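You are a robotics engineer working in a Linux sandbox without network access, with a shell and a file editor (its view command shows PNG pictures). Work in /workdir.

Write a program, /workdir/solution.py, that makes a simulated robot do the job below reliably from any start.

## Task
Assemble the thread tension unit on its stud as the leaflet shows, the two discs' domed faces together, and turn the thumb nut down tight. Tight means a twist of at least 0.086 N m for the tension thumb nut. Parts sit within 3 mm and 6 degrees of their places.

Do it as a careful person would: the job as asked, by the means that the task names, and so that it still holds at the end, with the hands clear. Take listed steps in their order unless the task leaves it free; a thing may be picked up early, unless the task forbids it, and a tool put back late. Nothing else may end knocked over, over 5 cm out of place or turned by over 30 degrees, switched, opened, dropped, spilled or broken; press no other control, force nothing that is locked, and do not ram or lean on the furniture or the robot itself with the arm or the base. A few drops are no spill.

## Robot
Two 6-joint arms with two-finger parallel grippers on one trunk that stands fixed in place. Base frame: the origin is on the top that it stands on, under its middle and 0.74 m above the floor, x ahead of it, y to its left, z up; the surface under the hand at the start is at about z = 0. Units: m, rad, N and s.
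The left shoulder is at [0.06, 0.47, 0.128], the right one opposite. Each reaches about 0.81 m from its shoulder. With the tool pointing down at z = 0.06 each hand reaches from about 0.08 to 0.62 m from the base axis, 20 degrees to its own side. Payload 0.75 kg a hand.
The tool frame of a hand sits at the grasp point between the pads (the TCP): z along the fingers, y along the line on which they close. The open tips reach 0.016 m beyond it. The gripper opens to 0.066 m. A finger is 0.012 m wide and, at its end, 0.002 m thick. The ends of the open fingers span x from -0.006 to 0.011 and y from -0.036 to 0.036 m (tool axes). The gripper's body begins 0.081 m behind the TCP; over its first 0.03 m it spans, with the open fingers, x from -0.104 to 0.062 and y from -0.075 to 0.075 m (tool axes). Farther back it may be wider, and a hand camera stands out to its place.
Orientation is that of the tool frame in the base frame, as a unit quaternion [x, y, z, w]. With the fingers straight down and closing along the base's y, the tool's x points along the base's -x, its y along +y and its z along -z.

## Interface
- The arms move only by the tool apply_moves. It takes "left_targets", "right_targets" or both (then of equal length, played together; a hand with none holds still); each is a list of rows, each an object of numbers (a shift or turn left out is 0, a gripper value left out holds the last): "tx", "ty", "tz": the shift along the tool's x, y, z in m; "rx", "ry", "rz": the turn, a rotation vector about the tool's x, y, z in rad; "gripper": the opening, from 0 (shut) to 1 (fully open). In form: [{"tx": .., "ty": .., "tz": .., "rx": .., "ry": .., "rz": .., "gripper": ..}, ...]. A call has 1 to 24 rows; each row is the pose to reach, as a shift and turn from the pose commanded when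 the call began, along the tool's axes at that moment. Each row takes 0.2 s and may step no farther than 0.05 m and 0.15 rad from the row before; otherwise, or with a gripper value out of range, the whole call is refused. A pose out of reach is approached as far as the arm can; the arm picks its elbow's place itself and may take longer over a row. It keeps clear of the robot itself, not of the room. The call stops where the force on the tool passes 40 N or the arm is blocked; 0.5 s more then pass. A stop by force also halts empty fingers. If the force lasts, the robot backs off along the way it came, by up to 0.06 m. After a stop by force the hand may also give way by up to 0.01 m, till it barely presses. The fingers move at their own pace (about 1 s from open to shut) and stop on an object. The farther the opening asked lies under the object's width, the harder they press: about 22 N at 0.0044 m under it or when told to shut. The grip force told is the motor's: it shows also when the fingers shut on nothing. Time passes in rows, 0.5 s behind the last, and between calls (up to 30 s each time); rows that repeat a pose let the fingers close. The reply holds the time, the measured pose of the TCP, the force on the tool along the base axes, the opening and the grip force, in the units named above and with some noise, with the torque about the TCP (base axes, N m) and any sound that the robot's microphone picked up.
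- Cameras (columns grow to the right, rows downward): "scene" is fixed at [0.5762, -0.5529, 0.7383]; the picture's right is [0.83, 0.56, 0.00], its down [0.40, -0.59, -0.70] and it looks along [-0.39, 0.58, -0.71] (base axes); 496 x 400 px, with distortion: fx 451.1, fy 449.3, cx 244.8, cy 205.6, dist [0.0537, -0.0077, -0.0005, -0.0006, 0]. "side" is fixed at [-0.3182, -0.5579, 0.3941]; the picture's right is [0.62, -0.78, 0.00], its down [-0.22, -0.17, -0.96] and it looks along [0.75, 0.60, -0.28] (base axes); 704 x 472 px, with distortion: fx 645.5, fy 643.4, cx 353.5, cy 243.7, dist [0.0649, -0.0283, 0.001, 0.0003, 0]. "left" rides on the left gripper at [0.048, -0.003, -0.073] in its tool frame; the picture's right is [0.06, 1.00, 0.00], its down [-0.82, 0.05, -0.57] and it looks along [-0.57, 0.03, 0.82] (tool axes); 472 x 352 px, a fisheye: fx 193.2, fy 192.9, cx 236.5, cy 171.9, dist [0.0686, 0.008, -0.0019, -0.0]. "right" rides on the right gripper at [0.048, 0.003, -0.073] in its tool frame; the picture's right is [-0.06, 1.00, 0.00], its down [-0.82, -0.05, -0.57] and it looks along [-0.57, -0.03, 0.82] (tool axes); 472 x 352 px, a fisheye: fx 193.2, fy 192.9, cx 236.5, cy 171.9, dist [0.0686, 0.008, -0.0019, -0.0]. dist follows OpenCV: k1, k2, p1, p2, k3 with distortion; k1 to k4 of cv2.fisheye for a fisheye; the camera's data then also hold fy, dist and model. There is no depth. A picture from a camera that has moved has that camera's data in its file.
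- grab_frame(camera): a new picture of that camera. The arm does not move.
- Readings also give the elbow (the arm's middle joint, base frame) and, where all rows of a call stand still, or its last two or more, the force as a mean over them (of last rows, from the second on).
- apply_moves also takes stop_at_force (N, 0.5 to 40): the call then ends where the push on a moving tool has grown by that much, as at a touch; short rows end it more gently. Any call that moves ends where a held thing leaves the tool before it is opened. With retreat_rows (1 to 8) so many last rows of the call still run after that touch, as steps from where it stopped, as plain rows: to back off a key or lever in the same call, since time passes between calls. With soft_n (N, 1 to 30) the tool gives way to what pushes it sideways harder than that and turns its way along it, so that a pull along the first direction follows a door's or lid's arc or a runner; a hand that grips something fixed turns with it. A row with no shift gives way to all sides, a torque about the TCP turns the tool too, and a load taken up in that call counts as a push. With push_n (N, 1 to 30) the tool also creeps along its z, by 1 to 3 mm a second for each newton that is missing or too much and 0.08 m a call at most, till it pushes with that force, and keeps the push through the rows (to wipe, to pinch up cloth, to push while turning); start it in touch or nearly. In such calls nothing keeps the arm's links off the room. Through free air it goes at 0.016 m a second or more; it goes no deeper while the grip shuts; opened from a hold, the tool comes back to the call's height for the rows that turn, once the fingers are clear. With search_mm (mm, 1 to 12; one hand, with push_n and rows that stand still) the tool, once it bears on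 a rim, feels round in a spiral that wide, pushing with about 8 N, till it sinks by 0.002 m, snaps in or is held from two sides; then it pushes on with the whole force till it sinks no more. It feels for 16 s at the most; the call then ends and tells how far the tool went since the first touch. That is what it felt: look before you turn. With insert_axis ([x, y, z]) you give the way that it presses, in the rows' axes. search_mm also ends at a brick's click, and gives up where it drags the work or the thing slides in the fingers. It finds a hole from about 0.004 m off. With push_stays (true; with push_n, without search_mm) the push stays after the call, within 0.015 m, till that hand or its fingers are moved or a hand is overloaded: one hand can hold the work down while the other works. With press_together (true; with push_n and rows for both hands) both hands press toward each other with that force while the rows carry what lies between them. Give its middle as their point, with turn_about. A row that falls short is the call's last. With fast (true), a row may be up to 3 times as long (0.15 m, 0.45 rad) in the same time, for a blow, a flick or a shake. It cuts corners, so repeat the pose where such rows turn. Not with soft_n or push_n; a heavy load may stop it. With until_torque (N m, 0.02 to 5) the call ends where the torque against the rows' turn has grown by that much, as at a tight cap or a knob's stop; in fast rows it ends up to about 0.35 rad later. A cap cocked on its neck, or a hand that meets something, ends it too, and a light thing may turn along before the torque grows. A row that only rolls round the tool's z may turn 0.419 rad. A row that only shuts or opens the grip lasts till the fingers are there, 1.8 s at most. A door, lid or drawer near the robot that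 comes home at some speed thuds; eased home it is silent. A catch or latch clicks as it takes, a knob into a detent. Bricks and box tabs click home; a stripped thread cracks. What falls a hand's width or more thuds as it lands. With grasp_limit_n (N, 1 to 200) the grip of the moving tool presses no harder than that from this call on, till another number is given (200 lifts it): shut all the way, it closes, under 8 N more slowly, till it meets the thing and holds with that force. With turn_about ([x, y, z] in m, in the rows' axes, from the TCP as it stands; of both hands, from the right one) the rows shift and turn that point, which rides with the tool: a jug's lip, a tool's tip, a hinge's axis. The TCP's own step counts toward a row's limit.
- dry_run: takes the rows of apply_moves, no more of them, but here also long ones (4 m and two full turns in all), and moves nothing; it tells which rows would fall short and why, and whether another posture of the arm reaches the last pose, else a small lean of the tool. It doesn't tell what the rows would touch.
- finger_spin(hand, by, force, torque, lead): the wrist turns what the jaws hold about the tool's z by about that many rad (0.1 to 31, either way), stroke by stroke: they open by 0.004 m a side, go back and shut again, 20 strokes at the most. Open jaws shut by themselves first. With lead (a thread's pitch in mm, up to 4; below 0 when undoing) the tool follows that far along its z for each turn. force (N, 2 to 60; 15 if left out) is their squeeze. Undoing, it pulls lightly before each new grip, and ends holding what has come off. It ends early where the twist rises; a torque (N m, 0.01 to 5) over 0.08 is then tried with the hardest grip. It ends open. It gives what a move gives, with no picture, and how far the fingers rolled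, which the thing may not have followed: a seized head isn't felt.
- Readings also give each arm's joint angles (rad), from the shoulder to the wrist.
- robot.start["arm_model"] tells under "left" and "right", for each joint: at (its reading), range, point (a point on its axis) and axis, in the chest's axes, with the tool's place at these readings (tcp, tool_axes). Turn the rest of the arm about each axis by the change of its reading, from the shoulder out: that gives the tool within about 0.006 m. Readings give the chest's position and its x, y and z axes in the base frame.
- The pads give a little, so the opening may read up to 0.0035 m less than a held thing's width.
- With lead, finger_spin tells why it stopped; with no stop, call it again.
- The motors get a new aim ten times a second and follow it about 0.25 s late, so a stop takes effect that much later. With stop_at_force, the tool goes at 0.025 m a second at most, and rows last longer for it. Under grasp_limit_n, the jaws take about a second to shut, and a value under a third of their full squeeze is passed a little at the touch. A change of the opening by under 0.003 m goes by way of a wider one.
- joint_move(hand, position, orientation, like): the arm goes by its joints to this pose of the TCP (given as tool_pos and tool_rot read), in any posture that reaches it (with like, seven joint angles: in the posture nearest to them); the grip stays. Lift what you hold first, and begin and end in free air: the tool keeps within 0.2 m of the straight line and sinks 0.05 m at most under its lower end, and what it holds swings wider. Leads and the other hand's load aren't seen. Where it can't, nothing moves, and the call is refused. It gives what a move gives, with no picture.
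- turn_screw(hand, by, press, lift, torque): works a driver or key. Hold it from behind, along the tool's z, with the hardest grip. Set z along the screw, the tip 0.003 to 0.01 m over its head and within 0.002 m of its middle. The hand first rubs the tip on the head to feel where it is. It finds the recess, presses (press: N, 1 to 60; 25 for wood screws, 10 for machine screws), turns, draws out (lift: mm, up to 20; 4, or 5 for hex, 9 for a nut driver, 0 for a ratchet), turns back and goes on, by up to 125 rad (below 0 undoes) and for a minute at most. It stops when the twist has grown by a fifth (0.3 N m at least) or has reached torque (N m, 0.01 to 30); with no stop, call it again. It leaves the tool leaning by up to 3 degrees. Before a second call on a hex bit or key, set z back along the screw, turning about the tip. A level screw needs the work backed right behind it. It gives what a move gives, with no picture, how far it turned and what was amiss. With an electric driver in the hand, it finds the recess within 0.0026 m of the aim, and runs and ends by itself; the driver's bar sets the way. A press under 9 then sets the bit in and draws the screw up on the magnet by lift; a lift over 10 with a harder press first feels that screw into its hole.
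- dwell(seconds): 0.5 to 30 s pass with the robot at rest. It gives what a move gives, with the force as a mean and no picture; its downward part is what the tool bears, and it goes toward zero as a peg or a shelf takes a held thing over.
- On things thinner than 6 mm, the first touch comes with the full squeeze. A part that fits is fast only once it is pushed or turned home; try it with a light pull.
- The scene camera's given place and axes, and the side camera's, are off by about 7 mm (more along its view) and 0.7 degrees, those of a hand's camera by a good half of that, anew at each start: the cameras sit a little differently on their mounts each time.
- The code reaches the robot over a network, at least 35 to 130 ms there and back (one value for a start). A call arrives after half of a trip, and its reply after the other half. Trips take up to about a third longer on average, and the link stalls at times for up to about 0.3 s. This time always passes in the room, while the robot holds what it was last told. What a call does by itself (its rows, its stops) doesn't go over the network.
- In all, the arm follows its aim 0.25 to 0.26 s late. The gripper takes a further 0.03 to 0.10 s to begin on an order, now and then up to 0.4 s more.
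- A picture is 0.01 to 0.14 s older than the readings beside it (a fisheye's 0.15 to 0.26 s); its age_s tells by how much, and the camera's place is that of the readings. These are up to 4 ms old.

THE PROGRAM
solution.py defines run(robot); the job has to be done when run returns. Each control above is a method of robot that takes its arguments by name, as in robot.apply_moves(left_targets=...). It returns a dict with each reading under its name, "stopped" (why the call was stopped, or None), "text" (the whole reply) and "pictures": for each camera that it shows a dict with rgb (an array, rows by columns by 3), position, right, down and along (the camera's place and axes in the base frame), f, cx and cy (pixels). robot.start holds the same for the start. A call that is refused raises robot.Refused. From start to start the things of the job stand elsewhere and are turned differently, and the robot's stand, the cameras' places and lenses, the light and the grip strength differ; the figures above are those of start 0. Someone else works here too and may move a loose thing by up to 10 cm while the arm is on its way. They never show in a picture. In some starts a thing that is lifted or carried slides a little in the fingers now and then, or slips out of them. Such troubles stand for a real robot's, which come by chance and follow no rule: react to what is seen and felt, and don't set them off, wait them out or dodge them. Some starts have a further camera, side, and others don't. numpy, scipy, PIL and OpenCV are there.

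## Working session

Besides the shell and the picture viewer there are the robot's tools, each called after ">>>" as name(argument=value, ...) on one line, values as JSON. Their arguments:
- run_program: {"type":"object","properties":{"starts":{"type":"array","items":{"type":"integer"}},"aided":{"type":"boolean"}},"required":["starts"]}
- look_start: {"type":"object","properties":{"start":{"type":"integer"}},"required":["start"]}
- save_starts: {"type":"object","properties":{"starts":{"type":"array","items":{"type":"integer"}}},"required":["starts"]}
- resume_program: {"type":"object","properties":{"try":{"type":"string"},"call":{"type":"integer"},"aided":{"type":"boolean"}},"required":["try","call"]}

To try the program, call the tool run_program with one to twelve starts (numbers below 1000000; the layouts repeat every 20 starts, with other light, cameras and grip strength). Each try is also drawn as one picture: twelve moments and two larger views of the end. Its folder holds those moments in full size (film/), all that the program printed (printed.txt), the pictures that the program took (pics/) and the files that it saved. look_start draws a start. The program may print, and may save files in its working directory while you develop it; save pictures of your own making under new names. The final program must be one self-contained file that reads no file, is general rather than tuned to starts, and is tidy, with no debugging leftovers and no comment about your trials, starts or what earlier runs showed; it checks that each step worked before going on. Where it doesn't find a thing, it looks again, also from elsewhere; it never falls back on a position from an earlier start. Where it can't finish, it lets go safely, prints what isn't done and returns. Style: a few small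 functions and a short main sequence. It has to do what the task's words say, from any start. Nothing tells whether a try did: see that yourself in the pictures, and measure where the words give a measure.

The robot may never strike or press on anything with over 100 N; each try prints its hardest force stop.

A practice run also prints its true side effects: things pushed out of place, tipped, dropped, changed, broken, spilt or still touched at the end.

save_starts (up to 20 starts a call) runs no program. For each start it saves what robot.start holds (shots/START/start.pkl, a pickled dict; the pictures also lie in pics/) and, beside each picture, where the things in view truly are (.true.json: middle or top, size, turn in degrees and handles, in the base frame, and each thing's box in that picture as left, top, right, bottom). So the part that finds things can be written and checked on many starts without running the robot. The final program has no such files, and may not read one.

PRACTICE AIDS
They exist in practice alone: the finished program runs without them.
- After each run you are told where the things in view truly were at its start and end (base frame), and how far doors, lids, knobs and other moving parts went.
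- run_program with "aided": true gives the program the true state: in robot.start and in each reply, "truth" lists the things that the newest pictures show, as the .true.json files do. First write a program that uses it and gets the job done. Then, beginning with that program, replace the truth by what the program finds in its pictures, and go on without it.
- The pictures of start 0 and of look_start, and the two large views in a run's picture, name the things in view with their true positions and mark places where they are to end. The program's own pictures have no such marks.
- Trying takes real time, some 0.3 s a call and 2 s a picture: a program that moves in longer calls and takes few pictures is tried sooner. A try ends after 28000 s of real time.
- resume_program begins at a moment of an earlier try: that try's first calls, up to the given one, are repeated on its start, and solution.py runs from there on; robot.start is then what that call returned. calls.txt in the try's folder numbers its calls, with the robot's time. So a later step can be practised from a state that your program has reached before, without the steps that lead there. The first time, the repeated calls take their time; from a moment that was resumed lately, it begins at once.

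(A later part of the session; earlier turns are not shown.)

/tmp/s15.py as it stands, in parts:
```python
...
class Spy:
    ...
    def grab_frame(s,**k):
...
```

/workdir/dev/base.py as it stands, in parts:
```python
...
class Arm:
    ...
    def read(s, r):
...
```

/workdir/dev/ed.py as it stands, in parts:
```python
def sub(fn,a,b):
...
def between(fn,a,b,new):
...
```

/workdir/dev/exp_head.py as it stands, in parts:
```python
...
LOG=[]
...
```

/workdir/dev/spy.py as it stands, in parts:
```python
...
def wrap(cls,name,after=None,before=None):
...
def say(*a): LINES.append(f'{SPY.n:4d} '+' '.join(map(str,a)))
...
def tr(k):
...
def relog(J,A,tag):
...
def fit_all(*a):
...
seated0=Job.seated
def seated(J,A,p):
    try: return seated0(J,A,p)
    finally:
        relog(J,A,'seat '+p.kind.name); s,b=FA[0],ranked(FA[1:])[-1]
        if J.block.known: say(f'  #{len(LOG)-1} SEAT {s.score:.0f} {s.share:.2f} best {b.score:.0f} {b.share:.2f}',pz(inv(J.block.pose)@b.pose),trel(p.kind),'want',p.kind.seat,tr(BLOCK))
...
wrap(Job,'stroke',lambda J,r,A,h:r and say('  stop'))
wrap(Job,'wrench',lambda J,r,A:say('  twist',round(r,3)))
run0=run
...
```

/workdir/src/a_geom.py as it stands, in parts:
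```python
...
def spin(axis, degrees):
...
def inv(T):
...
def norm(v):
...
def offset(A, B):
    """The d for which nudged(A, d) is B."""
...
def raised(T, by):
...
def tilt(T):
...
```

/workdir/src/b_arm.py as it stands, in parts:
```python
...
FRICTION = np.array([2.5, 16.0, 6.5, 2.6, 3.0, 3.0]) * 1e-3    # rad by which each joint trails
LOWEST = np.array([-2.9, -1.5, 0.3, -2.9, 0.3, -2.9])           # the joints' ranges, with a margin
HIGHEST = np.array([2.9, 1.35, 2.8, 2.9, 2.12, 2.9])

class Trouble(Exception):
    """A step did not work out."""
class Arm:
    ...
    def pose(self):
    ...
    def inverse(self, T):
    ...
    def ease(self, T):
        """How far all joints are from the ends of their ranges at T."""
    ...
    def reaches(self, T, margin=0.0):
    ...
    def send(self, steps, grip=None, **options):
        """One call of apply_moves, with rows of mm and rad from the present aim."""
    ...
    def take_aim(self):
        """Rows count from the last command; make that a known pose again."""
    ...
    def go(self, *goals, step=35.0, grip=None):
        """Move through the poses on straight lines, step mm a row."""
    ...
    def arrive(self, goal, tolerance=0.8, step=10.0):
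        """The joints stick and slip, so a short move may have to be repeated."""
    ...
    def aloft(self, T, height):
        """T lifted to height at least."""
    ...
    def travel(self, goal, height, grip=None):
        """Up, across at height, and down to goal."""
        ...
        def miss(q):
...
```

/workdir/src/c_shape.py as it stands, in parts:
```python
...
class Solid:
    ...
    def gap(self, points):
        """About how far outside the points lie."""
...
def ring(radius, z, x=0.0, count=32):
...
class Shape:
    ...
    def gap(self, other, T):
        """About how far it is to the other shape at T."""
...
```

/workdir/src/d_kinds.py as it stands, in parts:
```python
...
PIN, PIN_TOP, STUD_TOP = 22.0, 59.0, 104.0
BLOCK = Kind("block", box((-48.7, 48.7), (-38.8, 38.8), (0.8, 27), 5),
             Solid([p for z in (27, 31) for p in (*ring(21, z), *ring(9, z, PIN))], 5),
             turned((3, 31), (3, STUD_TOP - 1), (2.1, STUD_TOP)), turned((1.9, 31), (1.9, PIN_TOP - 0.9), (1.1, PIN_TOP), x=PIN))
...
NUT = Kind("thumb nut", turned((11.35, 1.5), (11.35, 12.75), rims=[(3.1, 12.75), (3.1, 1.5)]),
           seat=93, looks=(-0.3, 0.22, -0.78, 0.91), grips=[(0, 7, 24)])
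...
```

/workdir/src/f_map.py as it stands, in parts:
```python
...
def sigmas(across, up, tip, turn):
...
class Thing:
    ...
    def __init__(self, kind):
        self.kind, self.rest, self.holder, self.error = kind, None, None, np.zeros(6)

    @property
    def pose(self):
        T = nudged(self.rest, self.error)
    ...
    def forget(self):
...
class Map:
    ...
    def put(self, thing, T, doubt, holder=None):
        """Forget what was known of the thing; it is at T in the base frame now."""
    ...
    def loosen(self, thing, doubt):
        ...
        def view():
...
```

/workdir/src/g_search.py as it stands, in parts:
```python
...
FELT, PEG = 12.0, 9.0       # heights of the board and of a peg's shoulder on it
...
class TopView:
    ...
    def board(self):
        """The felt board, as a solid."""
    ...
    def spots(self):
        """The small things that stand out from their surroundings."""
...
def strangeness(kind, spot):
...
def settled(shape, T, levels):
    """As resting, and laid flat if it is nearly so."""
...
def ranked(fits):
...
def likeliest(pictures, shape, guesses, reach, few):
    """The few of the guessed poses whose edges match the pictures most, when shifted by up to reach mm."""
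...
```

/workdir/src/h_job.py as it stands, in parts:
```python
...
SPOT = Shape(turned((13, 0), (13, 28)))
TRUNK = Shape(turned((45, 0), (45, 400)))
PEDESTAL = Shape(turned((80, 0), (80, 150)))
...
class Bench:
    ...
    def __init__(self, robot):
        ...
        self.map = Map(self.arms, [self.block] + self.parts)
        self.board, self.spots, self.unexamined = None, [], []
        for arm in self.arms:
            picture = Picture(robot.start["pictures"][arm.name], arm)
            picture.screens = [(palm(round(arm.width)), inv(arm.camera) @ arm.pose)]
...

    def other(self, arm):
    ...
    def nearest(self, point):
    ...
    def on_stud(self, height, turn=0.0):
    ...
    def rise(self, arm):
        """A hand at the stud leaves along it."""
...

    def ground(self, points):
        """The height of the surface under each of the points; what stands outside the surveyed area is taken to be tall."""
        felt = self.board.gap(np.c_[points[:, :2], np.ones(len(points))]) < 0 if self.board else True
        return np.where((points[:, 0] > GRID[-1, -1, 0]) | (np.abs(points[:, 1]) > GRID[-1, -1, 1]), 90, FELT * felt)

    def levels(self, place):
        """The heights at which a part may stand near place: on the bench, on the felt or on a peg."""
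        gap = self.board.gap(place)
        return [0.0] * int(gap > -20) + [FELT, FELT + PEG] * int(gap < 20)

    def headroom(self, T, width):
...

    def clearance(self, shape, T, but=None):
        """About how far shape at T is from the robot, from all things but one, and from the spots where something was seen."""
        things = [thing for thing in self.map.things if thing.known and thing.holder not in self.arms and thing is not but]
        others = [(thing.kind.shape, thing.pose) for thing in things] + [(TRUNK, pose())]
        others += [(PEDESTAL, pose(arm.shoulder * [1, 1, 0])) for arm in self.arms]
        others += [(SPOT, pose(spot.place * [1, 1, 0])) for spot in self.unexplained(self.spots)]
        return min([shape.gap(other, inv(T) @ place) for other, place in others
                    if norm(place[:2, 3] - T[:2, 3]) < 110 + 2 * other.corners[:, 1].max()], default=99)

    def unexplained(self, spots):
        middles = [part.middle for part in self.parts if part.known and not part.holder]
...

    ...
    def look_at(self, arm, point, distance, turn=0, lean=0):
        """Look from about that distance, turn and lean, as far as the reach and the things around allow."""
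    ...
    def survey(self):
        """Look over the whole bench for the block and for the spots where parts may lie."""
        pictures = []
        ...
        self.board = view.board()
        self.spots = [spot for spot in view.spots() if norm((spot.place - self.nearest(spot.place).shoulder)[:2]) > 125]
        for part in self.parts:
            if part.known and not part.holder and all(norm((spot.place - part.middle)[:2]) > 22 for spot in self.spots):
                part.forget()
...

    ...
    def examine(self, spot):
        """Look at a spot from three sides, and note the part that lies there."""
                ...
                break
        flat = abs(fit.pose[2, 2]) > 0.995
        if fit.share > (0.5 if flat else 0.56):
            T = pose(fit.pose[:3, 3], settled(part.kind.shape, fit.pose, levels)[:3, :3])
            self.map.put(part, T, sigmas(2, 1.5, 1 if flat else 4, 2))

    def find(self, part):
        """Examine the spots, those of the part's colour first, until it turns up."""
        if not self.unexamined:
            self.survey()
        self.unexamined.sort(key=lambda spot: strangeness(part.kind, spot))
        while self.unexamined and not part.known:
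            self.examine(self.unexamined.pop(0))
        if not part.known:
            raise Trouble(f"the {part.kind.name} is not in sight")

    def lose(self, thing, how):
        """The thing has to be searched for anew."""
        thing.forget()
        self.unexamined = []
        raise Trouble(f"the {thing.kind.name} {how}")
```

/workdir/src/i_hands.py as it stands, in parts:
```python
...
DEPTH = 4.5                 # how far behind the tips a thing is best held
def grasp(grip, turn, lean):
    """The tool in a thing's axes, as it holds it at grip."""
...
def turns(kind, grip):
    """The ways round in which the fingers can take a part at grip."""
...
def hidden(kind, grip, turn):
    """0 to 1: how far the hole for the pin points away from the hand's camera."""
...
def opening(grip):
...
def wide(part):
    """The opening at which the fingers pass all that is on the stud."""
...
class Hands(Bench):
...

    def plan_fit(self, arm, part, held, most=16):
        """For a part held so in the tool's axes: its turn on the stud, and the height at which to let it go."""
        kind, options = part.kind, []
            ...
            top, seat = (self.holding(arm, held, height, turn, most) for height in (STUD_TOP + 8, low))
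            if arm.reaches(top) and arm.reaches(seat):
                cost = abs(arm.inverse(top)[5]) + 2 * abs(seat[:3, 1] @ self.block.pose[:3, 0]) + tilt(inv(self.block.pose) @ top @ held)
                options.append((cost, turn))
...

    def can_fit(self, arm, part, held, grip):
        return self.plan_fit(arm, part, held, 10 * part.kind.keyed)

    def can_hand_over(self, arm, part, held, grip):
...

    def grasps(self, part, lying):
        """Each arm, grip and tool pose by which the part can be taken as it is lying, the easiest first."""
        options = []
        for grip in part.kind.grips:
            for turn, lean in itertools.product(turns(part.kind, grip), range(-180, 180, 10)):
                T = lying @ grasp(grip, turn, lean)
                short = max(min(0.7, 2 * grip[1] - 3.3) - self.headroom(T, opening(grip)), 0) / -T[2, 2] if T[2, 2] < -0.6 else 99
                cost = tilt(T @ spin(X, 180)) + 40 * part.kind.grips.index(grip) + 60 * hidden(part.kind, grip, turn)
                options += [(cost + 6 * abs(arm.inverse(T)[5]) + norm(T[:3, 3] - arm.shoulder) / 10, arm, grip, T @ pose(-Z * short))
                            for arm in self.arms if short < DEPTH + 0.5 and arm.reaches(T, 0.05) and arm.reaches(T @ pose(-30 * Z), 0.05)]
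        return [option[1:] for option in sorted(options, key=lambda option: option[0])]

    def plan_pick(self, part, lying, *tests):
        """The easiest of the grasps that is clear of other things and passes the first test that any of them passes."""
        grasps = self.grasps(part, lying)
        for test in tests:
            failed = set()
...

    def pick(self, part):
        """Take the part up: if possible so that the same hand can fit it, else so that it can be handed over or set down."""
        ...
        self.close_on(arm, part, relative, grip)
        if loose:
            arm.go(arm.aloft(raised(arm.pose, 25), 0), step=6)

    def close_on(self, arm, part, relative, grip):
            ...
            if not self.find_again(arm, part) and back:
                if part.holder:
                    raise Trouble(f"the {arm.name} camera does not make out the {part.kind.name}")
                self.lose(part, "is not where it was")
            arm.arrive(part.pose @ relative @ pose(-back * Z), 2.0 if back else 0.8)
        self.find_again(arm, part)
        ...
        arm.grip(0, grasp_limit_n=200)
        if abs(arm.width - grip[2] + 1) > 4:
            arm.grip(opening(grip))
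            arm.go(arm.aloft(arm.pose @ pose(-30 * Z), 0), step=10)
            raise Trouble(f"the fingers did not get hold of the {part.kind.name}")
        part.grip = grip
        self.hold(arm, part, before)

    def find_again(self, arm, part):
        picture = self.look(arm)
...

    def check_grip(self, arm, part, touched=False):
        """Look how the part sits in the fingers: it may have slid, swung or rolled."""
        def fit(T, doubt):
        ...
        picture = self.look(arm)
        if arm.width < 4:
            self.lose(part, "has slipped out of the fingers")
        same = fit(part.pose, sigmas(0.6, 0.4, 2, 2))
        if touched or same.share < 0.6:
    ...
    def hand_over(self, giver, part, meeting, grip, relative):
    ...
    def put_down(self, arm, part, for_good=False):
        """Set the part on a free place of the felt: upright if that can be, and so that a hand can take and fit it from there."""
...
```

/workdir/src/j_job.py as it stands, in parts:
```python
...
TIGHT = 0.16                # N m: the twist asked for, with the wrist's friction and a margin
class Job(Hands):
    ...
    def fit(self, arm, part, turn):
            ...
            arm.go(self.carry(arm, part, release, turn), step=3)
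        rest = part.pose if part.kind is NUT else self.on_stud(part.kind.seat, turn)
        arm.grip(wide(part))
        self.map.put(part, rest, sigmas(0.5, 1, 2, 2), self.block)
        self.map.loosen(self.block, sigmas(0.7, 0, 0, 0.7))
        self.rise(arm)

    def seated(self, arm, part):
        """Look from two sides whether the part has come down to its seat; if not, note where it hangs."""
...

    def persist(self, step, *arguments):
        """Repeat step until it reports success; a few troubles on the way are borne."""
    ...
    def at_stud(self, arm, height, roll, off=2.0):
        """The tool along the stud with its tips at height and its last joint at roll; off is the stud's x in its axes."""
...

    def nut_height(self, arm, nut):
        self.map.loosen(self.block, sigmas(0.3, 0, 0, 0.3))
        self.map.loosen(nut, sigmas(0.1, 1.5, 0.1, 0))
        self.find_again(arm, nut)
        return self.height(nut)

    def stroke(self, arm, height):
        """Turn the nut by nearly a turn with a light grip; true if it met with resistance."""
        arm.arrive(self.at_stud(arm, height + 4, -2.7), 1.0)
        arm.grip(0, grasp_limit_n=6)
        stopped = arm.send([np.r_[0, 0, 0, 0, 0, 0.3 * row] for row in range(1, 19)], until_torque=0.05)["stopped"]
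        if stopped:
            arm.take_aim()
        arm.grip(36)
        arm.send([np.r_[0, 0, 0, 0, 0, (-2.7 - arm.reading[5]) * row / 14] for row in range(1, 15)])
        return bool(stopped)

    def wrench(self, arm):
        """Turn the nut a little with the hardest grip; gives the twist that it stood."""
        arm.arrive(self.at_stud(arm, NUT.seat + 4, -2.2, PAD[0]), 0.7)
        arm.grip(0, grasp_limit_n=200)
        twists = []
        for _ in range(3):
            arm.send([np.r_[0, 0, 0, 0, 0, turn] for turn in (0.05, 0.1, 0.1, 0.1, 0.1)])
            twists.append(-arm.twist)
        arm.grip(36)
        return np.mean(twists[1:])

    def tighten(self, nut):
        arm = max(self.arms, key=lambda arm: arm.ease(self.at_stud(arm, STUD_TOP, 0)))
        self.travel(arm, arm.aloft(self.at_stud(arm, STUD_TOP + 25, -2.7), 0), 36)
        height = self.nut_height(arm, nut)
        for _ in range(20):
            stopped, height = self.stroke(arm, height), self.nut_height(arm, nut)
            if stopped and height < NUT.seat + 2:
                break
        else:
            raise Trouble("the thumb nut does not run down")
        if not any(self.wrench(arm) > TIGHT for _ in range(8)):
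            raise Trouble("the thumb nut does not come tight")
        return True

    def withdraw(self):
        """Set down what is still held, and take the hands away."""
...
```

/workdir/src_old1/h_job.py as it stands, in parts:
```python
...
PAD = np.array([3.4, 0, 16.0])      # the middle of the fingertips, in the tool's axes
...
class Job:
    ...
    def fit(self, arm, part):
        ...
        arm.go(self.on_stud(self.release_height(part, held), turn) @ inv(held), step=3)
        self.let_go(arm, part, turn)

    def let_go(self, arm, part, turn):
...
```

```bash
cd /workdir; rm -rf src_old3; cp -r src src_old3; cat > /tmp/e1.py <<'E'
exec(open('/workdir/dev/ed.py').read())
# joints
sub('b_arm.py','''LOWEST = np.array([-2.9, -1.5, 0.3, -2.9, 0.3, -2.9])           # the joints' ranges, with a margin
HIGHEST = np.array([2.9, 1.35, 2.8, 2.9, 2.12, 2.9])''','''LOWEST = np.array([-2.9, -1.5, 0.3, -2.9, 0.3, -2.98])          # the joints' ranges, with a margin
HIGHEST = np.array([2.9, 1.35, 2.8, 2.9, 2.12, 2.98])''')
sub('f_map.py','''        self.kind, self.rest, self.holder, self.error = kind, None, None, np.zeros(6)
''','''        self.kind, self.rest, self.holder, self.error = kind, None, None, np.zeros(6)
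        self.grip = None        # where the fingers hold it
        self.misses = []        # the poses of the tool in which they failed to
''')
# ground
between('h_job.py','    def ground(self','    def levels(','''    def ground(self, points):
        """The height of the surface under each of the points; what stands beside or behind the board is taken to be tall."""
        if not self.board:
            return np.full(len(points), FELT)
        (_, right, _), (far, left, _) = self.board.corners.min(0), self.board.corners.max(0)
        felt = self.board.gap(points * [1, 1, 0]) < 0
        return np.where((points[:, 0] > far) | (points[:, 1] > left) | (points[:, 1] < right), 80, FELT * felt)

''')
sub('h_job.py','''        self.board, self.spots, self.unexamined = None, [], []
''','''        self.board, self.spots, self.unexamined = None, [], []
        self.vacant = []        # places where there was no part, or is none any more
''')
sub('h_job.py','''        self.spots = [spot for spot in view.spots() if norm((spot.place - self.nearest(spot.place).shoulder)[:2]) > 125]
''','''        self.spots = [spot for spot in view.spots() if self.ground(spot.place + ring(15, 0)).max() <= FELT
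                      and min(self.clearance_to_robot(SPOT, pose(spot.place)), 9) > 8]
''')
between('h_job.py','    def clearance(self','    def unexplained(','''    def clearance(self, shape, T, but=None):
        """About how far shape at T is from the robot, from all things but one, and from the spots where something was seen."""
        things = [thing for thing in self.map.things if thing.known and thing.holder not in self.arms and thing is not but]
        others = [(thing.kind.shape, thing.pose) for thing in things] + [(TRUNK, pose())]
        others += [(PEDESTAL, pose(arm.shoulder * [1, 1, 0])) for arm in self.arms]
        others += [(SPOT, pose(spot.place * [1, 1, 0])) for spot in self.unexplained(self.spots)]
        return min([shape.gap(other, inv(T) @ place) for other, place in others
                    if norm(place[:2, 3] - T[:2, 3]) < 110 + 2 * other.corners[:, 1].max()], default=99)

''')
sub('h_job.py','''if self.ground(spot.place + ring(15, 0)).max() <= FELT
                      and min(self.clearance_to_robot(SPOT, pose(spot.place)), 9) > 8]''','''if self.ground(spot.place + ring(15, 0)).max() <= FELT
                      and norm(spot.place) > 70 and norm((spot.place - self.nearest(spot.place).shoulder)[:2]) > 125]''')
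between('h_job.py','''        flat = abs(fit.pose[2, 2]) > 0.995
        if fit.share''',None,'''        flat = abs(fit.pose[2, 2]) > 0.995
        if fit.share > (0.52 if flat else 0.56) and fit.score > 13 + 7 * part.known:
            T = pose(fit.pose[:3, 3], settled(part.kind.shape, fit.pose, levels)[:3, :3])
            self.map.put(part, T, sigmas(2, 1.5, 1 if flat else 4, 2))
        else:
            self.vacant.append(spot.place)

    def find(self, part):
        """Examine the spots that have the part's colour; if it does not turn up, survey again and be less choosy."""
        def unlike(spot):
            return strangeness(part.kind, spot) + 2 * any(norm((spot.place - place)[:2]) < 20 for place in self.vacant)
        for limit in (3, 4.5, 99):
            if limit > 3:
                self.survey()
            self.unexamined.sort(key=unlike)
            while self.unexamined and unlike(self.unexamined[0]) < limit:
                self.examine(self.unexamined.pop(0))
                if part.known:
                    return
        raise Trouble(f"the {part.kind.name} is not in sight")

    def lose(self, thing, how):
        """The thing has to be searched for anew."""
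        thing.forget()
        self.unexamined = []
        raise Trouble(f"the {thing.kind.name} {how}")
''')
# hands
sub('i_hands.py','''    def plan_fit(self, arm, part, held, most=16):
        """For a part held so in the tool's axes: its turn on the stud, and the height at which to let it go."""''','''    def plan_fit(self, arm, part, held, most=16, roll=3.0):
        """For a part held so in the tool's axes: its turn on the stud, and the height at which to let it go."""''')
sub('i_hands.py','''            if arm.reaches(top) and arm.reaches(seat):
''','''            if arm.reaches(top) and arm.reaches(seat) and abs(arm.inverse(top)[5]) < roll:
''')
sub('i_hands.py','''        return self.plan_fit(arm, part, held, 10 * part.kind.keyed)''','''        """As plan_fit, with something in reserve for a part that swings."""
        return self.plan_fit(arm, part, held, 10 * part.kind.keyed, 2.75)''')
between('i_hands.py','    def grasps(self','    def plan_pick(','''    def grasps(self, part, lying):
        """Each arm, grip and tool pose by which the part can be taken as it is lying, the easiest first."""
        options = []
        for grip in part.kind.grips:
            for turn, lean in itertools.product(turns(part.kind, grip), range(-180, 180, 10)):
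                T = lying @ grasp(grip, turn, lean)
                sunk = -self.headroom(T, opening(grip)) if T[2, 2] < -0.6 else 99
                if sunk * -T[2, 2] < DEPTH - 0.2 > sunk - 2:
                    T = raised(T, max(sunk + min(0.7, 2 * grip[1] - 3.3), 0))       # on a thin thing the tips touch down
                    cost = tilt(T @ spin(X, 180)) + 60 * part.kind.grips.index(grip) + 60 * hidden(part.kind, grip, turn)
                    cost += 60 * sum(norm(offset(T, miss)[3:]) < 0.5 for miss in part.misses)
                    options += [(cost + 6 * abs(arm.inverse(T)[5]) + norm(T[:3, 3] - arm.shoulder) / 10, arm, grip, T)
                                for arm in self.arms if arm.reaches(T, 0.05) and arm.reaches(T @ pose(-30 * Z), 0.05)]
        return [option[1:] for option in sorted(options, key=lambda option: option[0])]

''')
sub('i_hands.py','''        if loose:
            arm.go(''','''        if loose:
            self.vacant.append(part.middle)
            arm.go(''')
sub('i_hands.py','''        if abs(arm.width - grip[2] + 1) > 4:
            arm.grip(opening(grip))
            arm.go(arm.aloft(arm.pose @ pose(-30 * Z), 0), step=10)
            raise Trouble(f"the fingers did not get hold of the {part.kind.name}")
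''','''        if abs(arm.width - grip[2] + 0.5) > 2.2 + len(part.misses):
            part.misses.append(arm.pose)
            arm.grip(opening(grip))
            arm.go(arm.aloft(arm.pose @ pose(-30 * Z), 0), step=10)
            self.miss(part, "is not in the fingers")
''')
sub('i_hands.py','''                if part.holder:
                    raise Trouble(f"the {arm.name} camera does not make out the {part.kind.name}")
                self.lose(part, "is not where it was")
''','''                self.miss(part, "is not where it was")
''')
sub('i_hands.py','''    def find_again(self''','''    def miss(self, part, how):
        """A loose part has to be searched for anew; any other gets another look where it is."""
        if part.holder:
            raise Trouble(f"the {part.kind.name} {how}")
        self.lose(part, how)

    def find_again(self''')
sub('i_hands.py','''        if arm.width < 4:
            self.lose(part, "has slipped out of the fingers")
''','''        if arm.width < part.grip[2] - 4.5:
            self.let_go(arm, part)
            self.miss(part, "has slipped out of the fingers")
''')
sub('i_hands.py','''    def check_grip(self''','''    def let_go(self, arm, part, turn=0.0):
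        """Open the fingers; a part that is in line with the stud is expected to slide down on it."""
        arm.grip(wide(part))
        if self.block.known and norm(offset(self.block.pose, part.pose)[:2]) < 15:
            self.map.put(part, self.on_stud(part.kind.seat, turn), sigmas(0.5, 1, 2, 2), self.block)
            self.map.loosen(self.block, sigmas(0.7, 0, 0, 0.7))
            self.rise(arm)
        else:
            part.forget()

    def check_grip(self''')
# job
sub('j_job.py','''        rest = part.pose if part.kind is NUT else self.on_stud(part.kind.seat, turn)
        arm.grip(wide(part))
        self.map.put(part, rest, sigmas(0.5, 1, 2, 2), self.block)
        self.map.loosen(self.block, sigmas(0.7, 0, 0, 0.7))
        self.rise(arm)
''','''        self.let_go(arm, part, turn)
''')
between('j_job.py','    def seated(self','    def persist(','''    def seated(self, part):
        """Look from two sides whether the part has come down to its seat; if not, note where it hangs."""
        kind, arm = part.kind, min(self.arms, key=lambda arm: norm(arm.pose[:3, 3] - part.middle))
        pictures = [self.look_at(arm, part.middle, 115, turn, -25) for turn in (-50, 50)]
        heights = np.arange(kind.seat, PIN_TOP + 6 if kind.keyed else STUD_TOP + 2, 3)
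        slants = list(itertools.product(range(-45, 46, 9), range(-24, 25, 12))) if kind.keyed else [(0, 0)]
        guesses = [self.on_stud(height, turn) @ spin(Y, tip) for height in heights for turn, tip in slants]
        seat = fit_all(pictures, kind.shape, self.on_stud(kind.seat), sigmas(0.3, 0.5, 1, 1))
        best = ranked(fit_all(pictures, kind.shape, T, sigmas(1, 1.5, 5, 4)) for T in likeliest(pictures, kind.shape, guesses, 1, 4))[-1]
        if max(seat.share, best.share) < 0.35:
            self.lose(part, "is not on the stud")
        astray = np.abs(offset(self.on_stud(kind.seat), best.pose)[[0, 1, 2, 5]] / [4, 4, 4, 0.17 if kind.keyed else 9]).max() > 1
        hangs = (astray or tilt(inv(self.block.pose) @ best.pose) > 12) and best.share > 0.5 and best.score > seat.score + 6
        self.map.put(part, best.pose if hangs else self.on_stud(kind.seat), sigmas(1, 1.5, 4, 3) if hangs else sigmas(0.5, 1, 2, 2), self.block)
        return not hangs

    def advance(self, part):
        """Take the next step with the part; true once it is in its place."""
        if not self.block.known:
            self.survey()
        elif not part.known:
            self.find(part)
        elif part.holder in self.arms:
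            self.bring(part.holder, part)
        elif part.holder and part.kind is NUT:
            self.seated(part)
            return self.tighten(part)
        elif part.holder and self.seated(part):
            return True
        else:
            self.pick(part)
        return False

    def bring(self, arm, part):
        """Fit the held part if this hand can; if not, hand it over or set it down to take it anew."""
        self.check_grip(arm, part)
        held = inv(arm.pose) @ part.pose
        if plan := self.plan_fit(arm, part, held):
            self.fit(arm, part, plan[0])
        elif plan := self.can_hand_over(arm, part, held, part.grip):
            self.hand_over(arm, part, *plan)
        else:
            self.put_down(arm, part)

''')
between('j_job.py','    def nut_height(self','    def withdraw(','''    def nut_height(self, arm, nut):
        self.map.loosen(self.block, sigmas(0.3, 0, 0, 0.3))
        self.map.loosen(nut, sigmas(0.1, 1.5, 0.1, 0))
        self.find_again(arm, nut)
        return self.height(nut)

    def stroke(self, arm, height):
        """Turn the nut by nearly a turn with a light grip; true if it met with resistance."""
        arm.arrive(self.at_stud(arm, height + 4, -2.7), 1.0)
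        arm.grip(0, grasp_limit_n=6)
        if arm.width < 18:
            arm.grip(36)
            raise Trouble("the thumb nut is not between the fingers")
        stopped = arm.send([np.r_[0, 0, 0, 0, 0, 0.3 * row] for row in range(1, 19)], until_torque=0.05)["stopped"]
        if stopped:
            arm.take_aim()
        arm.grip(36)
        arm.send([np.r_[0, 0, 0, 0, 0, (-2.7 - arm.reading[5]) * row / 14] for row in range(1, 15)])
        return bool(stopped)

    def wrench(self, arm, width):
        """Turn the wrist a little, with the hardest grip on the nut or with open fingers; gives the twist that it took."""
        arm.arrive(self.at_stud(arm, NUT.seat + 4, -2.2, PAD[0]), 0.7)
        arm.grip(width, grasp_limit_n=200)
        twists = []
        for _ in range(3):
            arm.send([np.r_[0, 0, 0, 0, 0, turn] for turn in (0.05, 0.1, 0.1, 0.1, 0.1)])
            twists.append(-arm.twist)
        arm.grip(36)
        return np.mean(twists[1:])

    def tighten(self, nut):
        """Run the nut down until it keeps resisting, then turn it on until it stands the twist."""
        arm, stops = max(self.arms, key=lambda arm: arm.ease(self.at_stud(arm, STUD_TOP, 0))), 0
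        self.travel(arm, arm.aloft(self.at_stud(arm, STUD_TOP + 25, -2.7), 0), 36)
        height = self.nut_height(arm, nut)
        for _ in range(20):
            stops, height = (stops + 1) * self.stroke(arm, height), self.nut_height(arm, nut)
            if stops and height < NUT.seat + 2 * stops:
                break
        else:
            raise Trouble("the thumb nut does not run down")
        friction = self.wrench(arm, 36)
        if not any(self.wrench(arm, 0) > TIGHT for _ in range(6)):
            raise Trouble("the thumb nut does not come tight")
        return True

''')
E
python3 /tmp/e1.py && python3 - <<'E'
s=open('/workdir/dev/spy.py').read()
s=s.replace("""def seated(J,A,p):
    try: return seated0(J,A,p)
    finally:
        relog(J,A,'seat '+p.kind.name);""","""def seated(J,p):
    try: return seated0(J,p)
    finally:
        relog(J,[a for a in J.arms if a.name==LOG[-1]['arm']][0],'seat '+p.kind.name);""")
s=s.replace("""wrap(Job,'wrench',lambda J,r,A:say('  twist',round(r,3)))""","""wrap(Job,'wrench',lambda J,r,A,w:(J.robot.grab_frame(camera=A.name),say('  twist',w,round(r,3),tr(NUT),tr(BLOCK))))""")
open('/workdir/dev/spy.py','w').write(s)
E
dev/mk.sh; (python3 dev/pl.py 0 1 2 3 4 5 6 7 8 9 & python3 dev/pl.py 10 11 12 13 14 15 16 17 18 19; wait) | sort -n | cut -c1-220
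```

```text
0: spr:l10+4 che:l0y180/t2+4 thr:l0y-0+4 low:l10+9 upp:l10+7 rel:r0+8 bee:r0+5 sto:r0+8 num:r0+4 thu:r0+2 
1: spr:l0+4 che:l0y180+4 thr:r0y0/t6+4 low:l0+9 upp:l0+6 rel:r0+8 bee:r0+5 sto:r0+8 num:r0+4 thu:r0+2 
2: spr:l0+4 che:l0y150+4 thr:l10y0/t4+2 low:l0+9 upp:l0+6 rel:r0+8 bee:r0+5 sto:r0+8 num:r0+4 thu:r0+2 
3: spr:l0+4 che:l0y180+4 thr:l10y0+2 low:l0+9 upp:l0+6 rel:r20+9 bee:l0+5 sto:r20+9 num:r20+4 thu:r20+4 
4: spr:l0+4 che:l0y180+4 thr:l0y0/t6+4 low:l0+9 upp:l0+6 rel:r10+8 bee:r10+5 sto:r10+8 num:r10+4 thu:r10+3 
5: DRAG spr:l0+4 che:l0y180+4 thr:l0y-0/t6+4 low:l0+9 upp:l0+6 rel:r20+9 bee:l180HAND sto:r20+9 num:r20+4 thu:r20+4 
6: DRAG spr:r130HAND che:l0y180+4 thr:l0y0/t6+4 low:l0+9 upp:l0+6 rel:r20+9 bee:l0+5 sto:r20+9 num:r20+4 thu:l0+3 
7: spr:l0+4 che:l0y180+4 thr:l0y0+4 low:l0+9 upp:l0+6 rel:r0+8 bee:r0+5 sto:r0+8 num:r0+4 thu:r0+2 
8: spr:l0+4 che:l0y180+4 thr:l0y0+4 low:l0+9 upp:l0+6 rel:r0+8 bee:r0+5 sto:r0+8 num:r0+4 thu:r10+3 
9: spr:l0+4 che:l0y180+4 thr:l0y0+4 low:l0+9 upp:l0+6 rel:r10+8 bee:r10+5 sto:r10+8 num:r10+4 thu:r10+3 
10: spr:r0+4 che:l0y180+4 thr:l0y0+4 low:l0+9 upp:l0+6 rel:r0+8 bee:r0+5 sto:r0+8 num:r0+4 thu:r30+2 
11: spr:l40+29 che:l0y180PUT(3s) thr:r10y0+4 low:l40+16 upp:l40+9 rel:r0+8 bee:r0+5 sto:r0+8 num:r0+4 thu:r10+3 
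12: spr:l0+4 che:l0y180+4 thr:l0y-0+4 low:l0+9 upp:l0+6 rel:r0+8 bee:r0+5 sto:r0+8 num:r0+4 thu:r0+3 
13: spr:r0+4 che:l0y180/t10+4 thr:l20y-0+4 low:l10+9 upp:l10+7 rel:r0+8 bee:r0+5 sto:r0+8 num:r0+4 thu:r0+2 
14: spr:l0+4 che:l0y150+4 thr:l0y0/t4+4 low:l0+9 upp:l0+6 rel:r20+9 bee:r20+5 sto:r20+9 num:r20+4 thu:r20+4 
15: DRAG spr:l0+4 che:l0y180+4 thr:l40y-0+4 low:l0+9 upp:l0+6 rel:r10+8 bee:r10+5 sto:r10+8 num:r10+4 thu:r10+3 
16: spr:l0+4 che:l0y180+4 thr:l0y-0+4 low:l0+9 upp:l0+6 rel:r0+8 bee:l0+5 sto:r0+8 num:r0+4 thu:l0+2 
17: spr:l10+4 che:l0y180/t6+4 thr:l10y-0/t4+2 low:l10+9 upp:l10+7 rel:r0+8 bee:r0+5 sto:r0+8 num:r0+4 thu:r0+3 
18: spr:l30+4 che:l30y180+6 thr:l30y180/t8+4 low:l30+11 upp:l30+8 rel:r0+8 bee:r0+5 sto:r0+8 num:r0+4 thu:r0+2 
19: spr:r0+2 che:l0y180+4 thr:l20y-0+4 low:l0+9 upp:l0+6 rel:r0+8 bee:r0+5 sto:r0+8 num:r0+4 thu:r0+3 
```

>>> run_program(starts=[1,2,3,6,10,15,17,18], aided=true)

```text
start 1: the program ran to its end; ended at 1379 s after 672 calls; force stops 0; side effects: none; picture: runs/023_start1/film.png
truly, at the start (base frame, m): tension stud block middle [0.317, 0.028, 0.064], turned 122.0 degrees; spring barrel middle [0.306, 0.267, 0.021], turned 131.0 degrees; check spring middle [0.274, 0.205, 0.025], turned 0.0 degrees; thread guard middle [0.18, 0.018, 0.014], turned 6.0 degrees; tension disc middle [0.355, 0.14, 0.023], turned -90.0 degrees; tension disc middle [0.355, 0.22, 0.023], turned -90.0 degrees; release washer middle [0.265, -0.145, 0.023], turned -90.0 degrees; beehive spring middle [0.441, -0.148, 0.019], turned 45.0 degrees; stop washer middle [0.265, -0.3, 0.023], turned -90.0 degrees; numbered dial middle [0.355, -0.16, 0.018], turned -90.0 degrees; tension thumb nut middle [0.204, -0.146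, 0.019], turned 28.0 degrees; tension unit board middle [0.35, -0.01, 0.014], turned -90.0 degrees; tension unit leaflet middle [0.605, -0.01, 0.133], turned -90.0 degrees; red t-shirt middle [0.315, 0.525, 0.036]
truly, at the end (base frame, m): tension stud block middle [0.316, 0.029, 0.064], turned 121.0 degrees; spring barrel middle [0.316, 0.029, 0.052], turned 111.0 degrees; check spring middle [0.311, 0.037, 0.057], turned 124.0 degrees; thread guard middle [0.312, 0.035, 0.067], turned 120.0 degrees; tension disc middle [0.316, 0.029, 0.065], turned -108.0 degrees; tension disc middle [0.316, 0.029, 0.069], turned -108.0 degrees; release washer middle [0.316, 0.029, 0.073], turned -28.0 degrees; beehive spring middle [0.316, 0.029, 0.082], turned 116.0 degrees; stop washer middle [0.315, 0.029, 0.091], turned 171.0 degrees; numbered dial middle [0.316, 0.029, 0.099], turned 171.0 degrees; tension thumb nut middle [0.316, 0.029, 0.112], turned -111.0 degrees; red t-shirt middle [0.315, 0.525, 0.036]; blue shorts middle [0.296, -0.545, 0.031]; cream mending basket middle [0.31, 0.524, 0.03], turned -90.0 degrees; grey mending basket middle [0.31, -0.544, 0.03], turned -90.0 degrees; folded red t-shirt middle [0.065, 0.7, 0.031], turned -89.0 degrees
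669 The tension unit is assembled and the thumb nut is tight.

start 2: the program ran to its end; ended at 1419 s after 694 calls; force stops 0; side effects: none; picture: runs/023_start2/film.png
truly, at the start (base frame, m): tension stud block middle [0.268, 0.015, 0.064], turned -79.0 degrees; spring barrel middle [0.42, 0.147, 0.021], turned -115.0 degrees; check spring middle [0.274, 0.205, 0.025], turned 0.0 degrees; thread guard middle [0.237, 0.355, 0.019], turned -163.0 degrees; tension disc middle [0.355, 0.14, 0.023], turned -90.0 degrees; tension disc middle [0.355, 0.22, 0.023], turned -90.0 degrees; release washer middle [0.265, -0.145, 0.023], turned -90.0 degrees; beehive spring middle [0.356, -0.118, 0.019], turned -92.0 degrees; stop washer middle [0.265, -0.3, 0.023], turned -90.0 degrees; numbered dial middle [0.355, -0.16, 0.018], turned -90.0 degrees; tension thumb nut middle [0.396, -0.008, 0.019], turned 76.0 degrees; tension unit board middle [0.35, -0.01, 0.014], turned -90.0 degrees; tension unit leaflet middle [0.616, 0.001, 0.133], turned -90.0 degrees; red t-shirt middle [0.315, 0.526, 0.036]; cream mending basket middle [0.31, 0.524, 0.03], turned -90.0 degrees
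truly, at the end (base frame, m): tension stud block middle [0.267, 0.016, 0.064], turned -79.0 degrees; spring barrel middle [0.267, 0.017, 0.052], turned -145.0 degrees; check spring middle [0.268, 0.007, 0.057], turned -80.0 degrees; thread guard middle [0.269, 0.009, 0.067], turned -79.0 degrees; tension disc middle [0.267, 0.016, 0.065], turned -120.0 degrees; tension disc middle [0.267, 0.016, 0.069], turned -120.0 degrees; release washer middle [0.268, 0.016, 0.073], turned -47.0 degrees; beehive spring middle [0.267, 0.017, 0.082], turned -41.0 degrees; stop washer middle [0.267, 0.016, 0.091], turned -14.0 degrees; numbered dial middle [0.267, 0.016, 0.099], turned -40.0 degrees; tension thumb nut middle [0.267, 0.016, 0.112], turned 148.0 degrees; red t-shirt middle [0.315, 0.526, 0.036]; blue shorts middle [0.296, -0.545, 0.031]; cream mending basket middle [0.31, 0.524, 0.03], turned -90.0 degrees; grey mending basket middle [0.31, -0.544, 0.03], turned -90.0 degrees; folded red t-shirt middle [0.065, 0.7, 0.031], turned -89.0 degrees
691 The tension unit is assembled and the thumb nut is tight.

start 3: the program ran to its end; ended at 1743 s after 850 calls; force stops 0; side effects: none; picture: runs/023_start3/film.png
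truly, at the start (base frame, m): tension stud block middle [0.403, 0.053, 0.064], turned 178.0 degrees; spring barrel middle [0.211, 0.031, 0.021], turned -117.0 degrees; check spring middle [0.274, 0.205, 0.025], turned 0.0 degrees; thread guard middle [0.184, 0.213, 0.013], turned -115.0 degrees; tension disc middle [0.355, 0.14, 0.023], turned -90.0 degrees; tension disc middle [0.355, 0.22, 0.023], turned -90.0 degrees; release washer middle [0.265, -0.145, 0.023], turned -90.0 degrees; beehive spring middle [0.205, -0.065, 0.019], turned -75.0 degrees; stop washer middle [0.265, -0.3, 0.023], turned -90.0 degrees; numbered dial middle [0.355, -0.16, 0.018], turned -90.0 degrees; tension thumb nut middle [0.3, -0.092, 0.019], turned 6.0 degrees; tension unit board middle [0.35, -0.01, 0.014], turned -90.0 degrees; tension unit leaflet middle [0.605, -0.01, 0.133], turned -90.0 degrees
truly, at the end (base frame, m): tension stud block middle [0.4, 0.054, 0.064], turned 177.0 degrees; spring barrel middle [0.4, 0.054, 0.052], turned -49.0 degrees; check spring middle [0.391, 0.055, 0.057], turned 177.0 degrees; thread guard middle [0.393, 0.055, 0.067], turned 176.0 degrees; tension disc middle [0.4, 0.055, 0.065], turned -93.0 degrees; tension disc middle [0.4, 0.054, 0.069], turned -54.0 degrees; release washer middle [0.4, 0.055, 0.073], turned -132.0 degrees; beehive spring middle [0.4, 0.055, 0.082], turned -9.0 degrees; stop washer middle [0.4, 0.054, 0.091], turned 65.0 degrees; numbered dial middle [0.4, 0.054, 0.099], turned -115.0 degrees; tension thumb nut middle [0.4, 0.054, 0.112], turned -9.0 degrees; red t-shirt middle [0.315, 0.525, 0.036]; blue shorts middle [0.296, -0.545, 0.031]; cream mending basket middle [0.31, 0.524, 0.03], turned -90.0 degrees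; grey mending basket middle [0.31, -0.544, 0.03], turned -90.0 degrees; folded red t-shirt middle [0.065, 0.7, 0.031], turned -89.0 degrees
803 Trying again: the thumb nut does not come tight.
847 The tension unit is assembled and the thumb nut is tight.

start 6: the program ran to its end; ended at 1591 s after 775 calls; force stops 0; side effects: none; picture: runs/023_start6/film.png
truly, at the start (base frame, m): tension stud block middle [0.424, -0.005, 0.064], turned -92.0 degrees; spring barrel middle [0.169, -0.157, 0.01], turned -160.0 degrees; check spring middle [0.274, 0.205, 0.025], turned 0.0 degrees; thread guard middle [0.154, 0.086, 0.007], turned 32.0 degrees; tension disc middle [0.355, 0.14, 0.023], turned -90.0 degrees; tension disc middle [0.355, 0.22, 0.023], turned -90.0 degrees; release washer middle [0.265, -0.145, 0.023], turned -90.0 degrees; beehive spring middle [0.266, 0.072, 0.019], turned -137.0 degrees; stop washer middle [0.265, -0.3, 0.023], turned -90.0 degrees; numbered dial middle [0.355, -0.16, 0.018], turned -90.0 degrees; tension thumb nut middle [0.248, -0.058, 0.019], turned -171.0 degrees; tension unit board middle [0.35, -0.01, 0.014], turned -90.0 degrees; tension unit leaflet middle [0.617, 0.013, 0.133], turned -88.0 degrees; blue shorts middle [0.296, -0.545, 0.031]; grey mending basket middle [0.31, -0.544, 0.03], turned -90.0 degrees; red t-shirt middle [0.315, 0.525, 0.036]
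truly, at the end (base frame, m): tension stud block middle [0.401, 0.026, 0.064], turned -95.0 degrees; spring barrel middle [0.401, 0.026, 0.052], turned -17.0 degrees; check spring middle [0.4, 0.017, 0.057], turned -94.0 degrees; thread guard middle [0.4, 0.019, 0.067], turned -96.0 degrees; tension disc middle [0.401, 0.026, 0.065], turned -176.0 degrees; tension disc middle [0.402, 0.026, 0.069], turned 33.0 degrees; release washer middle [0.401, 0.026, 0.073], turned 104.0 degrees; beehive spring middle [0.401, 0.026, 0.082], turned 4.0 degrees; stop washer middle [0.401, 0.026, 0.091], turned -46.0 degrees; numbered dial middle [0.401, 0.026, 0.099], turned 122.0 degrees; tension thumb nut middle [0.401, 0.026, 0.112], turned 148.0 degrees; red t-shirt middle [0.315, 0.525, 0.036]; blue shorts middle [0.296, -0.545, 0.031]; cream mending basket middle [0.31, 0.524, 0.03], turned -90.0 degrees; grey mending basket middle [0.31, -0.544, 0.03], turned -90.0 degrees; folded red t-shirt middle [0.065, 0.7, 0.031], turned -89.0 degrees
772 The tension unit is assembled and the thumb nut is tight.

start 10: the program ran to its end; ended at 1614 s after 738 calls; force stops 0; side effects: none; picture: runs/023_start10/film.png
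truly, at the start (base frame, m): tension stud block middle [0.24, 0.044, 0.064], turned -131.0 degrees; spring barrel middle [0.368, -0.066, 0.021], turned -89.0 degrees; check spring middle [0.274, 0.205, 0.025], turned 0.0 degrees; thread guard middle [0.339, 0.285, 0.019], turned -140.0 degrees; tension disc middle [0.355, 0.14, 0.023], turned -90.0 degrees; tension disc middle [0.355, 0.22, 0.023], turned -90.0 degrees; release washer middle [0.265, -0.145, 0.023], turned -90.0 degrees; beehive spring middle [0.197, -0.231, 0.019], turned -134.0 degrees; stop washer middle [0.265, -0.3, 0.023], turned -90.0 degrees; numbered dial middle [0.355, -0.16, 0.018], turned -90.0 degrees; tension thumb nut middle [0.184, -0.166, 0.009], turned 81.0 degrees; tension unit board middle [0.35, -0.01, 0.014], turned -90.0 degrees; tension unit leaflet middle [0.605, -0.01, 0.133], turned -90.0 degrees; red t-shirt middle [0.315, 0.525, 0.036]
truly, at the end (base frame, m): tension stud block middle [0.239, 0.045, 0.064], turned -132.0 degrees; spring barrel middle [0.239, 0.045, 0.052], turned -100.0 degrees; check spring middle [0.232, 0.038, 0.057], turned -130.0 degrees; thread guard middle [0.233, 0.04, 0.067], turned -132.0 degrees; tension disc middle [0.239, 0.046, 0.065], turned -172.0 degrees; tension disc middle [0.239, 0.045, 0.069], turned -172.0 degrees; release washer middle [0.238, 0.045, 0.073], turned -100.0 degrees; beehive spring middle [0.238, 0.045, 0.082], turned -171.0 degrees; stop washer middle [0.238, 0.045, 0.091], turned -71.0 degrees; numbered dial middle [0.239, 0.045, 0.099], turned -74.0 degrees; tension thumb nut middle [0.239, 0.045, 0.112], turned -101.0 degrees; red t-shirt middle [0.315, 0.525, 0.036]; blue shorts middle [0.296, -0.545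, 0.031]; cream mending basket middle [0.31, 0.524, 0.03], turned -90.0 degrees; grey mending basket middle [0.31, -0.544, 0.03], turned -90.0 degrees; folded red t-shirt middle [0.065, 0.7, 0.031], turned -89.0 degrees
411 Trying again: the right arm was stopped: stopped in row 11 (right hand): the held thing le
413 Trying again: the beehive spring has slipped out of the fingers.
735 The tension unit is assembled and the thumb nut is tight.

start 15: the program ran to its end; ended at 3890 s after 1611 calls; force stops 0; side effects: none; picture: runs/023_start15/film.png
truly, at the start (base frame, m): tension stud block middle [0.408, -0.01, 0.064], turned -109.0 degrees; spring barrel middle [0.283, 0.162, 0.021], turned -151.0 degrees; check spring middle [0.274, 0.205, 0.025], turned 0.0 degrees; thread guard middle [0.115, 0.012, 0.007], turned 178.0 degrees; tension disc middle [0.355, 0.14, 0.023], turned -90.0 degrees; tension disc middle [0.355, 0.22, 0.023], turned -90.0 degrees; release washer middle [0.265, -0.145, 0.023], turned -90.0 degrees; beehive spring middle [0.172, -0.267, 0.007], turned -175.0 degrees; stop washer middle [0.265, -0.3, 0.023], turned -90.0 degrees; numbered dial middle [0.355, -0.16, 0.018], turned -90.0 degrees; tension thumb nut middle [0.147, -0.212, 0.007], turned 112.0 degrees; tension unit board middle [0.35, -0.01, 0.014], turned -90.0 degrees; tension unit leaflet middle [0.62, 0.028, 0.133], turned -91.0 degrees; blue shorts middle [0.296, -0.545, 0.031]; grey mending basket middle [0.31, -0.544, 0.03], turned -90.0 degrees
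truly, at the end (base frame, m): tension stud block middle [0.404, -0.001, 0.064], turned -107.0 degrees; spring barrel middle [0.404, -0.001, 0.052], turned 161.0 degrees; check spring middle [0.401, -0.009, 0.057], turned -109.0 degrees; thread guard middle [0.402, -0.007, 0.067], turned -108.0 degrees; tension disc middle [0.404, 0.0, 0.065], turned -138.0 degrees; tension disc middle [0.404, 0.0, 0.069], turned -147.0 degrees; release washer middle [0.404, -0.001, 0.073], turned -77.0 degrees; beehive spring middle [0.405, 0.0, 0.082], turned -163.0 degrees; stop washer middle [0.404, 0.0, 0.091], turned -64.0 degrees; numbered dial middle [0.404, -0.001, 0.099], turned -68.0 degrees; tension thumb nut middle [0.404, -0.001, 0.112], turned 30.0 degrees; red t-shirt middle [0.315, 0.525, 0.036]; blue shorts middle [0.296, -0.545, 0.031]; cream mending basket middle [0.31, 0.524, 0.03], turned -90.0 degrees; grey mending basket middle [0.31, -0.544, 0.03], turned -90.0 degrees; folded red t-shirt middle [0.065, 0.7, 0.031], turned -89.0 degrees
777 Trying again: the thumb nut does not come tight.
783 Trying again: the thumb nut is not on the stud.
834 Trying again: the block is not in sight.
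1039 Trying again: the thumb nut is not in sight.
1174 Trying again: the thumb nut is not in sight.
1319 Trying again: the thumb nut is not in sight.
1465 Trying again: the thumb nut is not in sight.
1609 Giving up, as the thumb nut is not in sight. Not done: thumb nut.

start 17: the program ran to its end; ended at 3712 s after 1100 calls; force stops 0; side effects: none; picture: runs/023_start17/film.png
truly, at the start (base frame, m): tension stud block middle [0.345, -0.033, 0.064], turned -12.0 degrees; spring barrel middle [0.453, 0.235, 0.021], turned -86.0 degrees; check spring middle [0.274, 0.205, 0.025], turned 0.0 degrees; thread guard middle [0.188, 0.271, 0.014], turned -103.0 degrees; tension disc middle [0.355, 0.14, 0.023], turned -90.0 degrees; tension disc middle [0.355, 0.22, 0.023], turned -90.0 degrees; release washer middle [0.265, -0.145, 0.023], turned -90.0 degrees; beehive spring middle [0.222, -0.294, 0.019], turned 57.0 degrees; stop washer middle [0.265, -0.3, 0.023], turned -90.0 degrees; numbered dial middle [0.355, -0.16, 0.018], turned -90.0 degrees; tension thumb nut middle [0.199, -0.096, 0.019], turned -145.0 degrees; tension unit board middle [0.35, -0.01, 0.014], turned -90.0 degrees; tension unit leaflet middle [0.617, -0.001, 0.133], turned -90.0 degrees; blue shorts middle [0.296, -0.545, 0.031]; grey mending basket middle [0.31, -0.544, 0.03], turned -90.0 degrees
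truly, at the end (base frame, m): tension stud block middle [0.345, -0.033, 0.064], turned -12.0 degrees; spring barrel middle [0.345, -0.032, 0.052], turned -68.0 degrees; check spring middle [0.354, -0.035, 0.057], turned -13.0 degrees; thread guard middle [0.187, 0.271, 0.014], turned -103.0 degrees; tension disc middle [0.355, 0.14, 0.023], turned -90.0 degrees; tension disc middle [0.355, 0.22, 0.023], turned -90.0 degrees; release washer middle [0.265, -0.145, 0.023], turned -90.0 degrees; beehive spring middle [0.222, -0.294, 0.019], turned 57.0 degrees; stop washer middle [0.265, -0.3, 0.023], turned -90.0 degrees; numbered dial middle [0.355, -0.16, 0.018], turned -90.0 degrees; tension thumb nut middle [0.199, -0.096, 0.019], turned -145.0 degrees; red t-shirt middle [0.315, 0.526, 0.036]; blue shorts middle [0.296, -0.545, 0.031]; cream mending basket middle [0.31, 0.524, 0.03], turned -90.0 degrees; grey mending basket middle [0.31, -0.544, 0.03], turned -90.0 degrees; folded red t-shirt middle [0.065, 0.7, 0.031], turned -89.0 degrees
383 Trying again: the thread guard is not in sight.
486 Trying again: the thread guard is not in sight.
588 Trying again: the thread guard is not in sight.
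690 Trying again: the thread guard is not in sight.
792 Trying again: the thread guard is not in sight.
894 Trying again: the thread guard is not in sight.
996 Trying again: the thread guard is not in sight.
1098 Giving up, as the thread guard is not in sight. Not done: thread guard, lower disc, upper

start 18: the program ran to its end; ended at 2095 s after 1044 calls; force stops 0; side effects: none; picture: runs/023_start18/film.png
truly, at the start (base frame, m): tension stud block middle [0.175, -0.2, 0.061], turned -102.0 degrees; spring barrel middle [0.383, 0.08, 0.021], turned -138.0 degrees; check spring middle [0.274, 0.205, 0.025], turned 0.0 degrees; thread guard middle [0.108, 0.178, 0.007], turned 117.0 degrees; tension disc middle [0.355, 0.14, 0.023], turned -90.0 degrees; tension disc middle [0.355, 0.22, 0.023], turned -90.0 degrees; release washer middle [0.265, -0.145, 0.023], turned -90.0 degrees; beehive spring middle [0.179, 0.06, 0.007], turned 66.0 degrees; stop washer middle [0.265, -0.3, 0.023], turned -90.0 degrees; numbered dial middle [0.355, -0.16, 0.018], turned -90.0 degrees; tension thumb nut middle [0.221, -0.043, 0.019], turned 42.0 degrees; tension unit board middle [0.35, -0.01, 0.014], turned -90.0 degrees; tension unit leaflet middle [0.611, 0.006, 0.133], turned -90.0 degrees; blue shorts middle [0.296, -0.545, 0.031]; grey mending basket middle [0.31, -0.544, 0.03], turned -90.0 degrees
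truly, at the end (base frame, m): tension stud block middle [0.169, -0.2, 0.06], turned -97.0 degrees; spring barrel middle [0.171, -0.2, 0.048], turned 166.0 degrees; check spring middle [0.169, -0.21, 0.053], turned -97.0 degrees; thread guard middle [0.167, -0.207, 0.063], turned -97.0 degrees; tension disc middle [0.168, -0.2, 0.061], turned 50.0 degrees; tension disc middle [0.168, -0.2, 0.065], turned 51.0 degrees; release washer middle [0.167, -0.201, 0.069], turned -66.0 degrees; beehive spring middle [0.165, -0.2, 0.078], turned 139.0 degrees; stop washer middle [0.164, -0.2, 0.086], turned -49.0 degrees; numbered dial middle [0.162, -0.2, 0.094], turned -50.0 degrees; tension thumb nut middle [0.16, -0.2, 0.107], turned 50.0 degrees; red t-shirt middle [0.315, 0.525, 0.036]; blue shorts middle [0.296, -0.545, 0.031]; cream mending basket middle [0.31, 0.524, 0.03], turned -90.0 degrees; grey mending basket middle [0.31, -0.544, 0.03], turned -90.0 degrees; folded red t-shirt middle [0.065, 0.7, 0.031], turned -89.0 degrees
195 Trying again: the check spring has swung too far in the fingers.
361 Trying again: the thread guard has swung too far in the fingers.
373 Trying again: the thread guard is not where it was.
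483 Trying again: the thread guard has swung too far in the fingers.
494 Trying again: the thread guard is not where it was.
1041 The tension unit is assembled and the thumb nut is tight.
```

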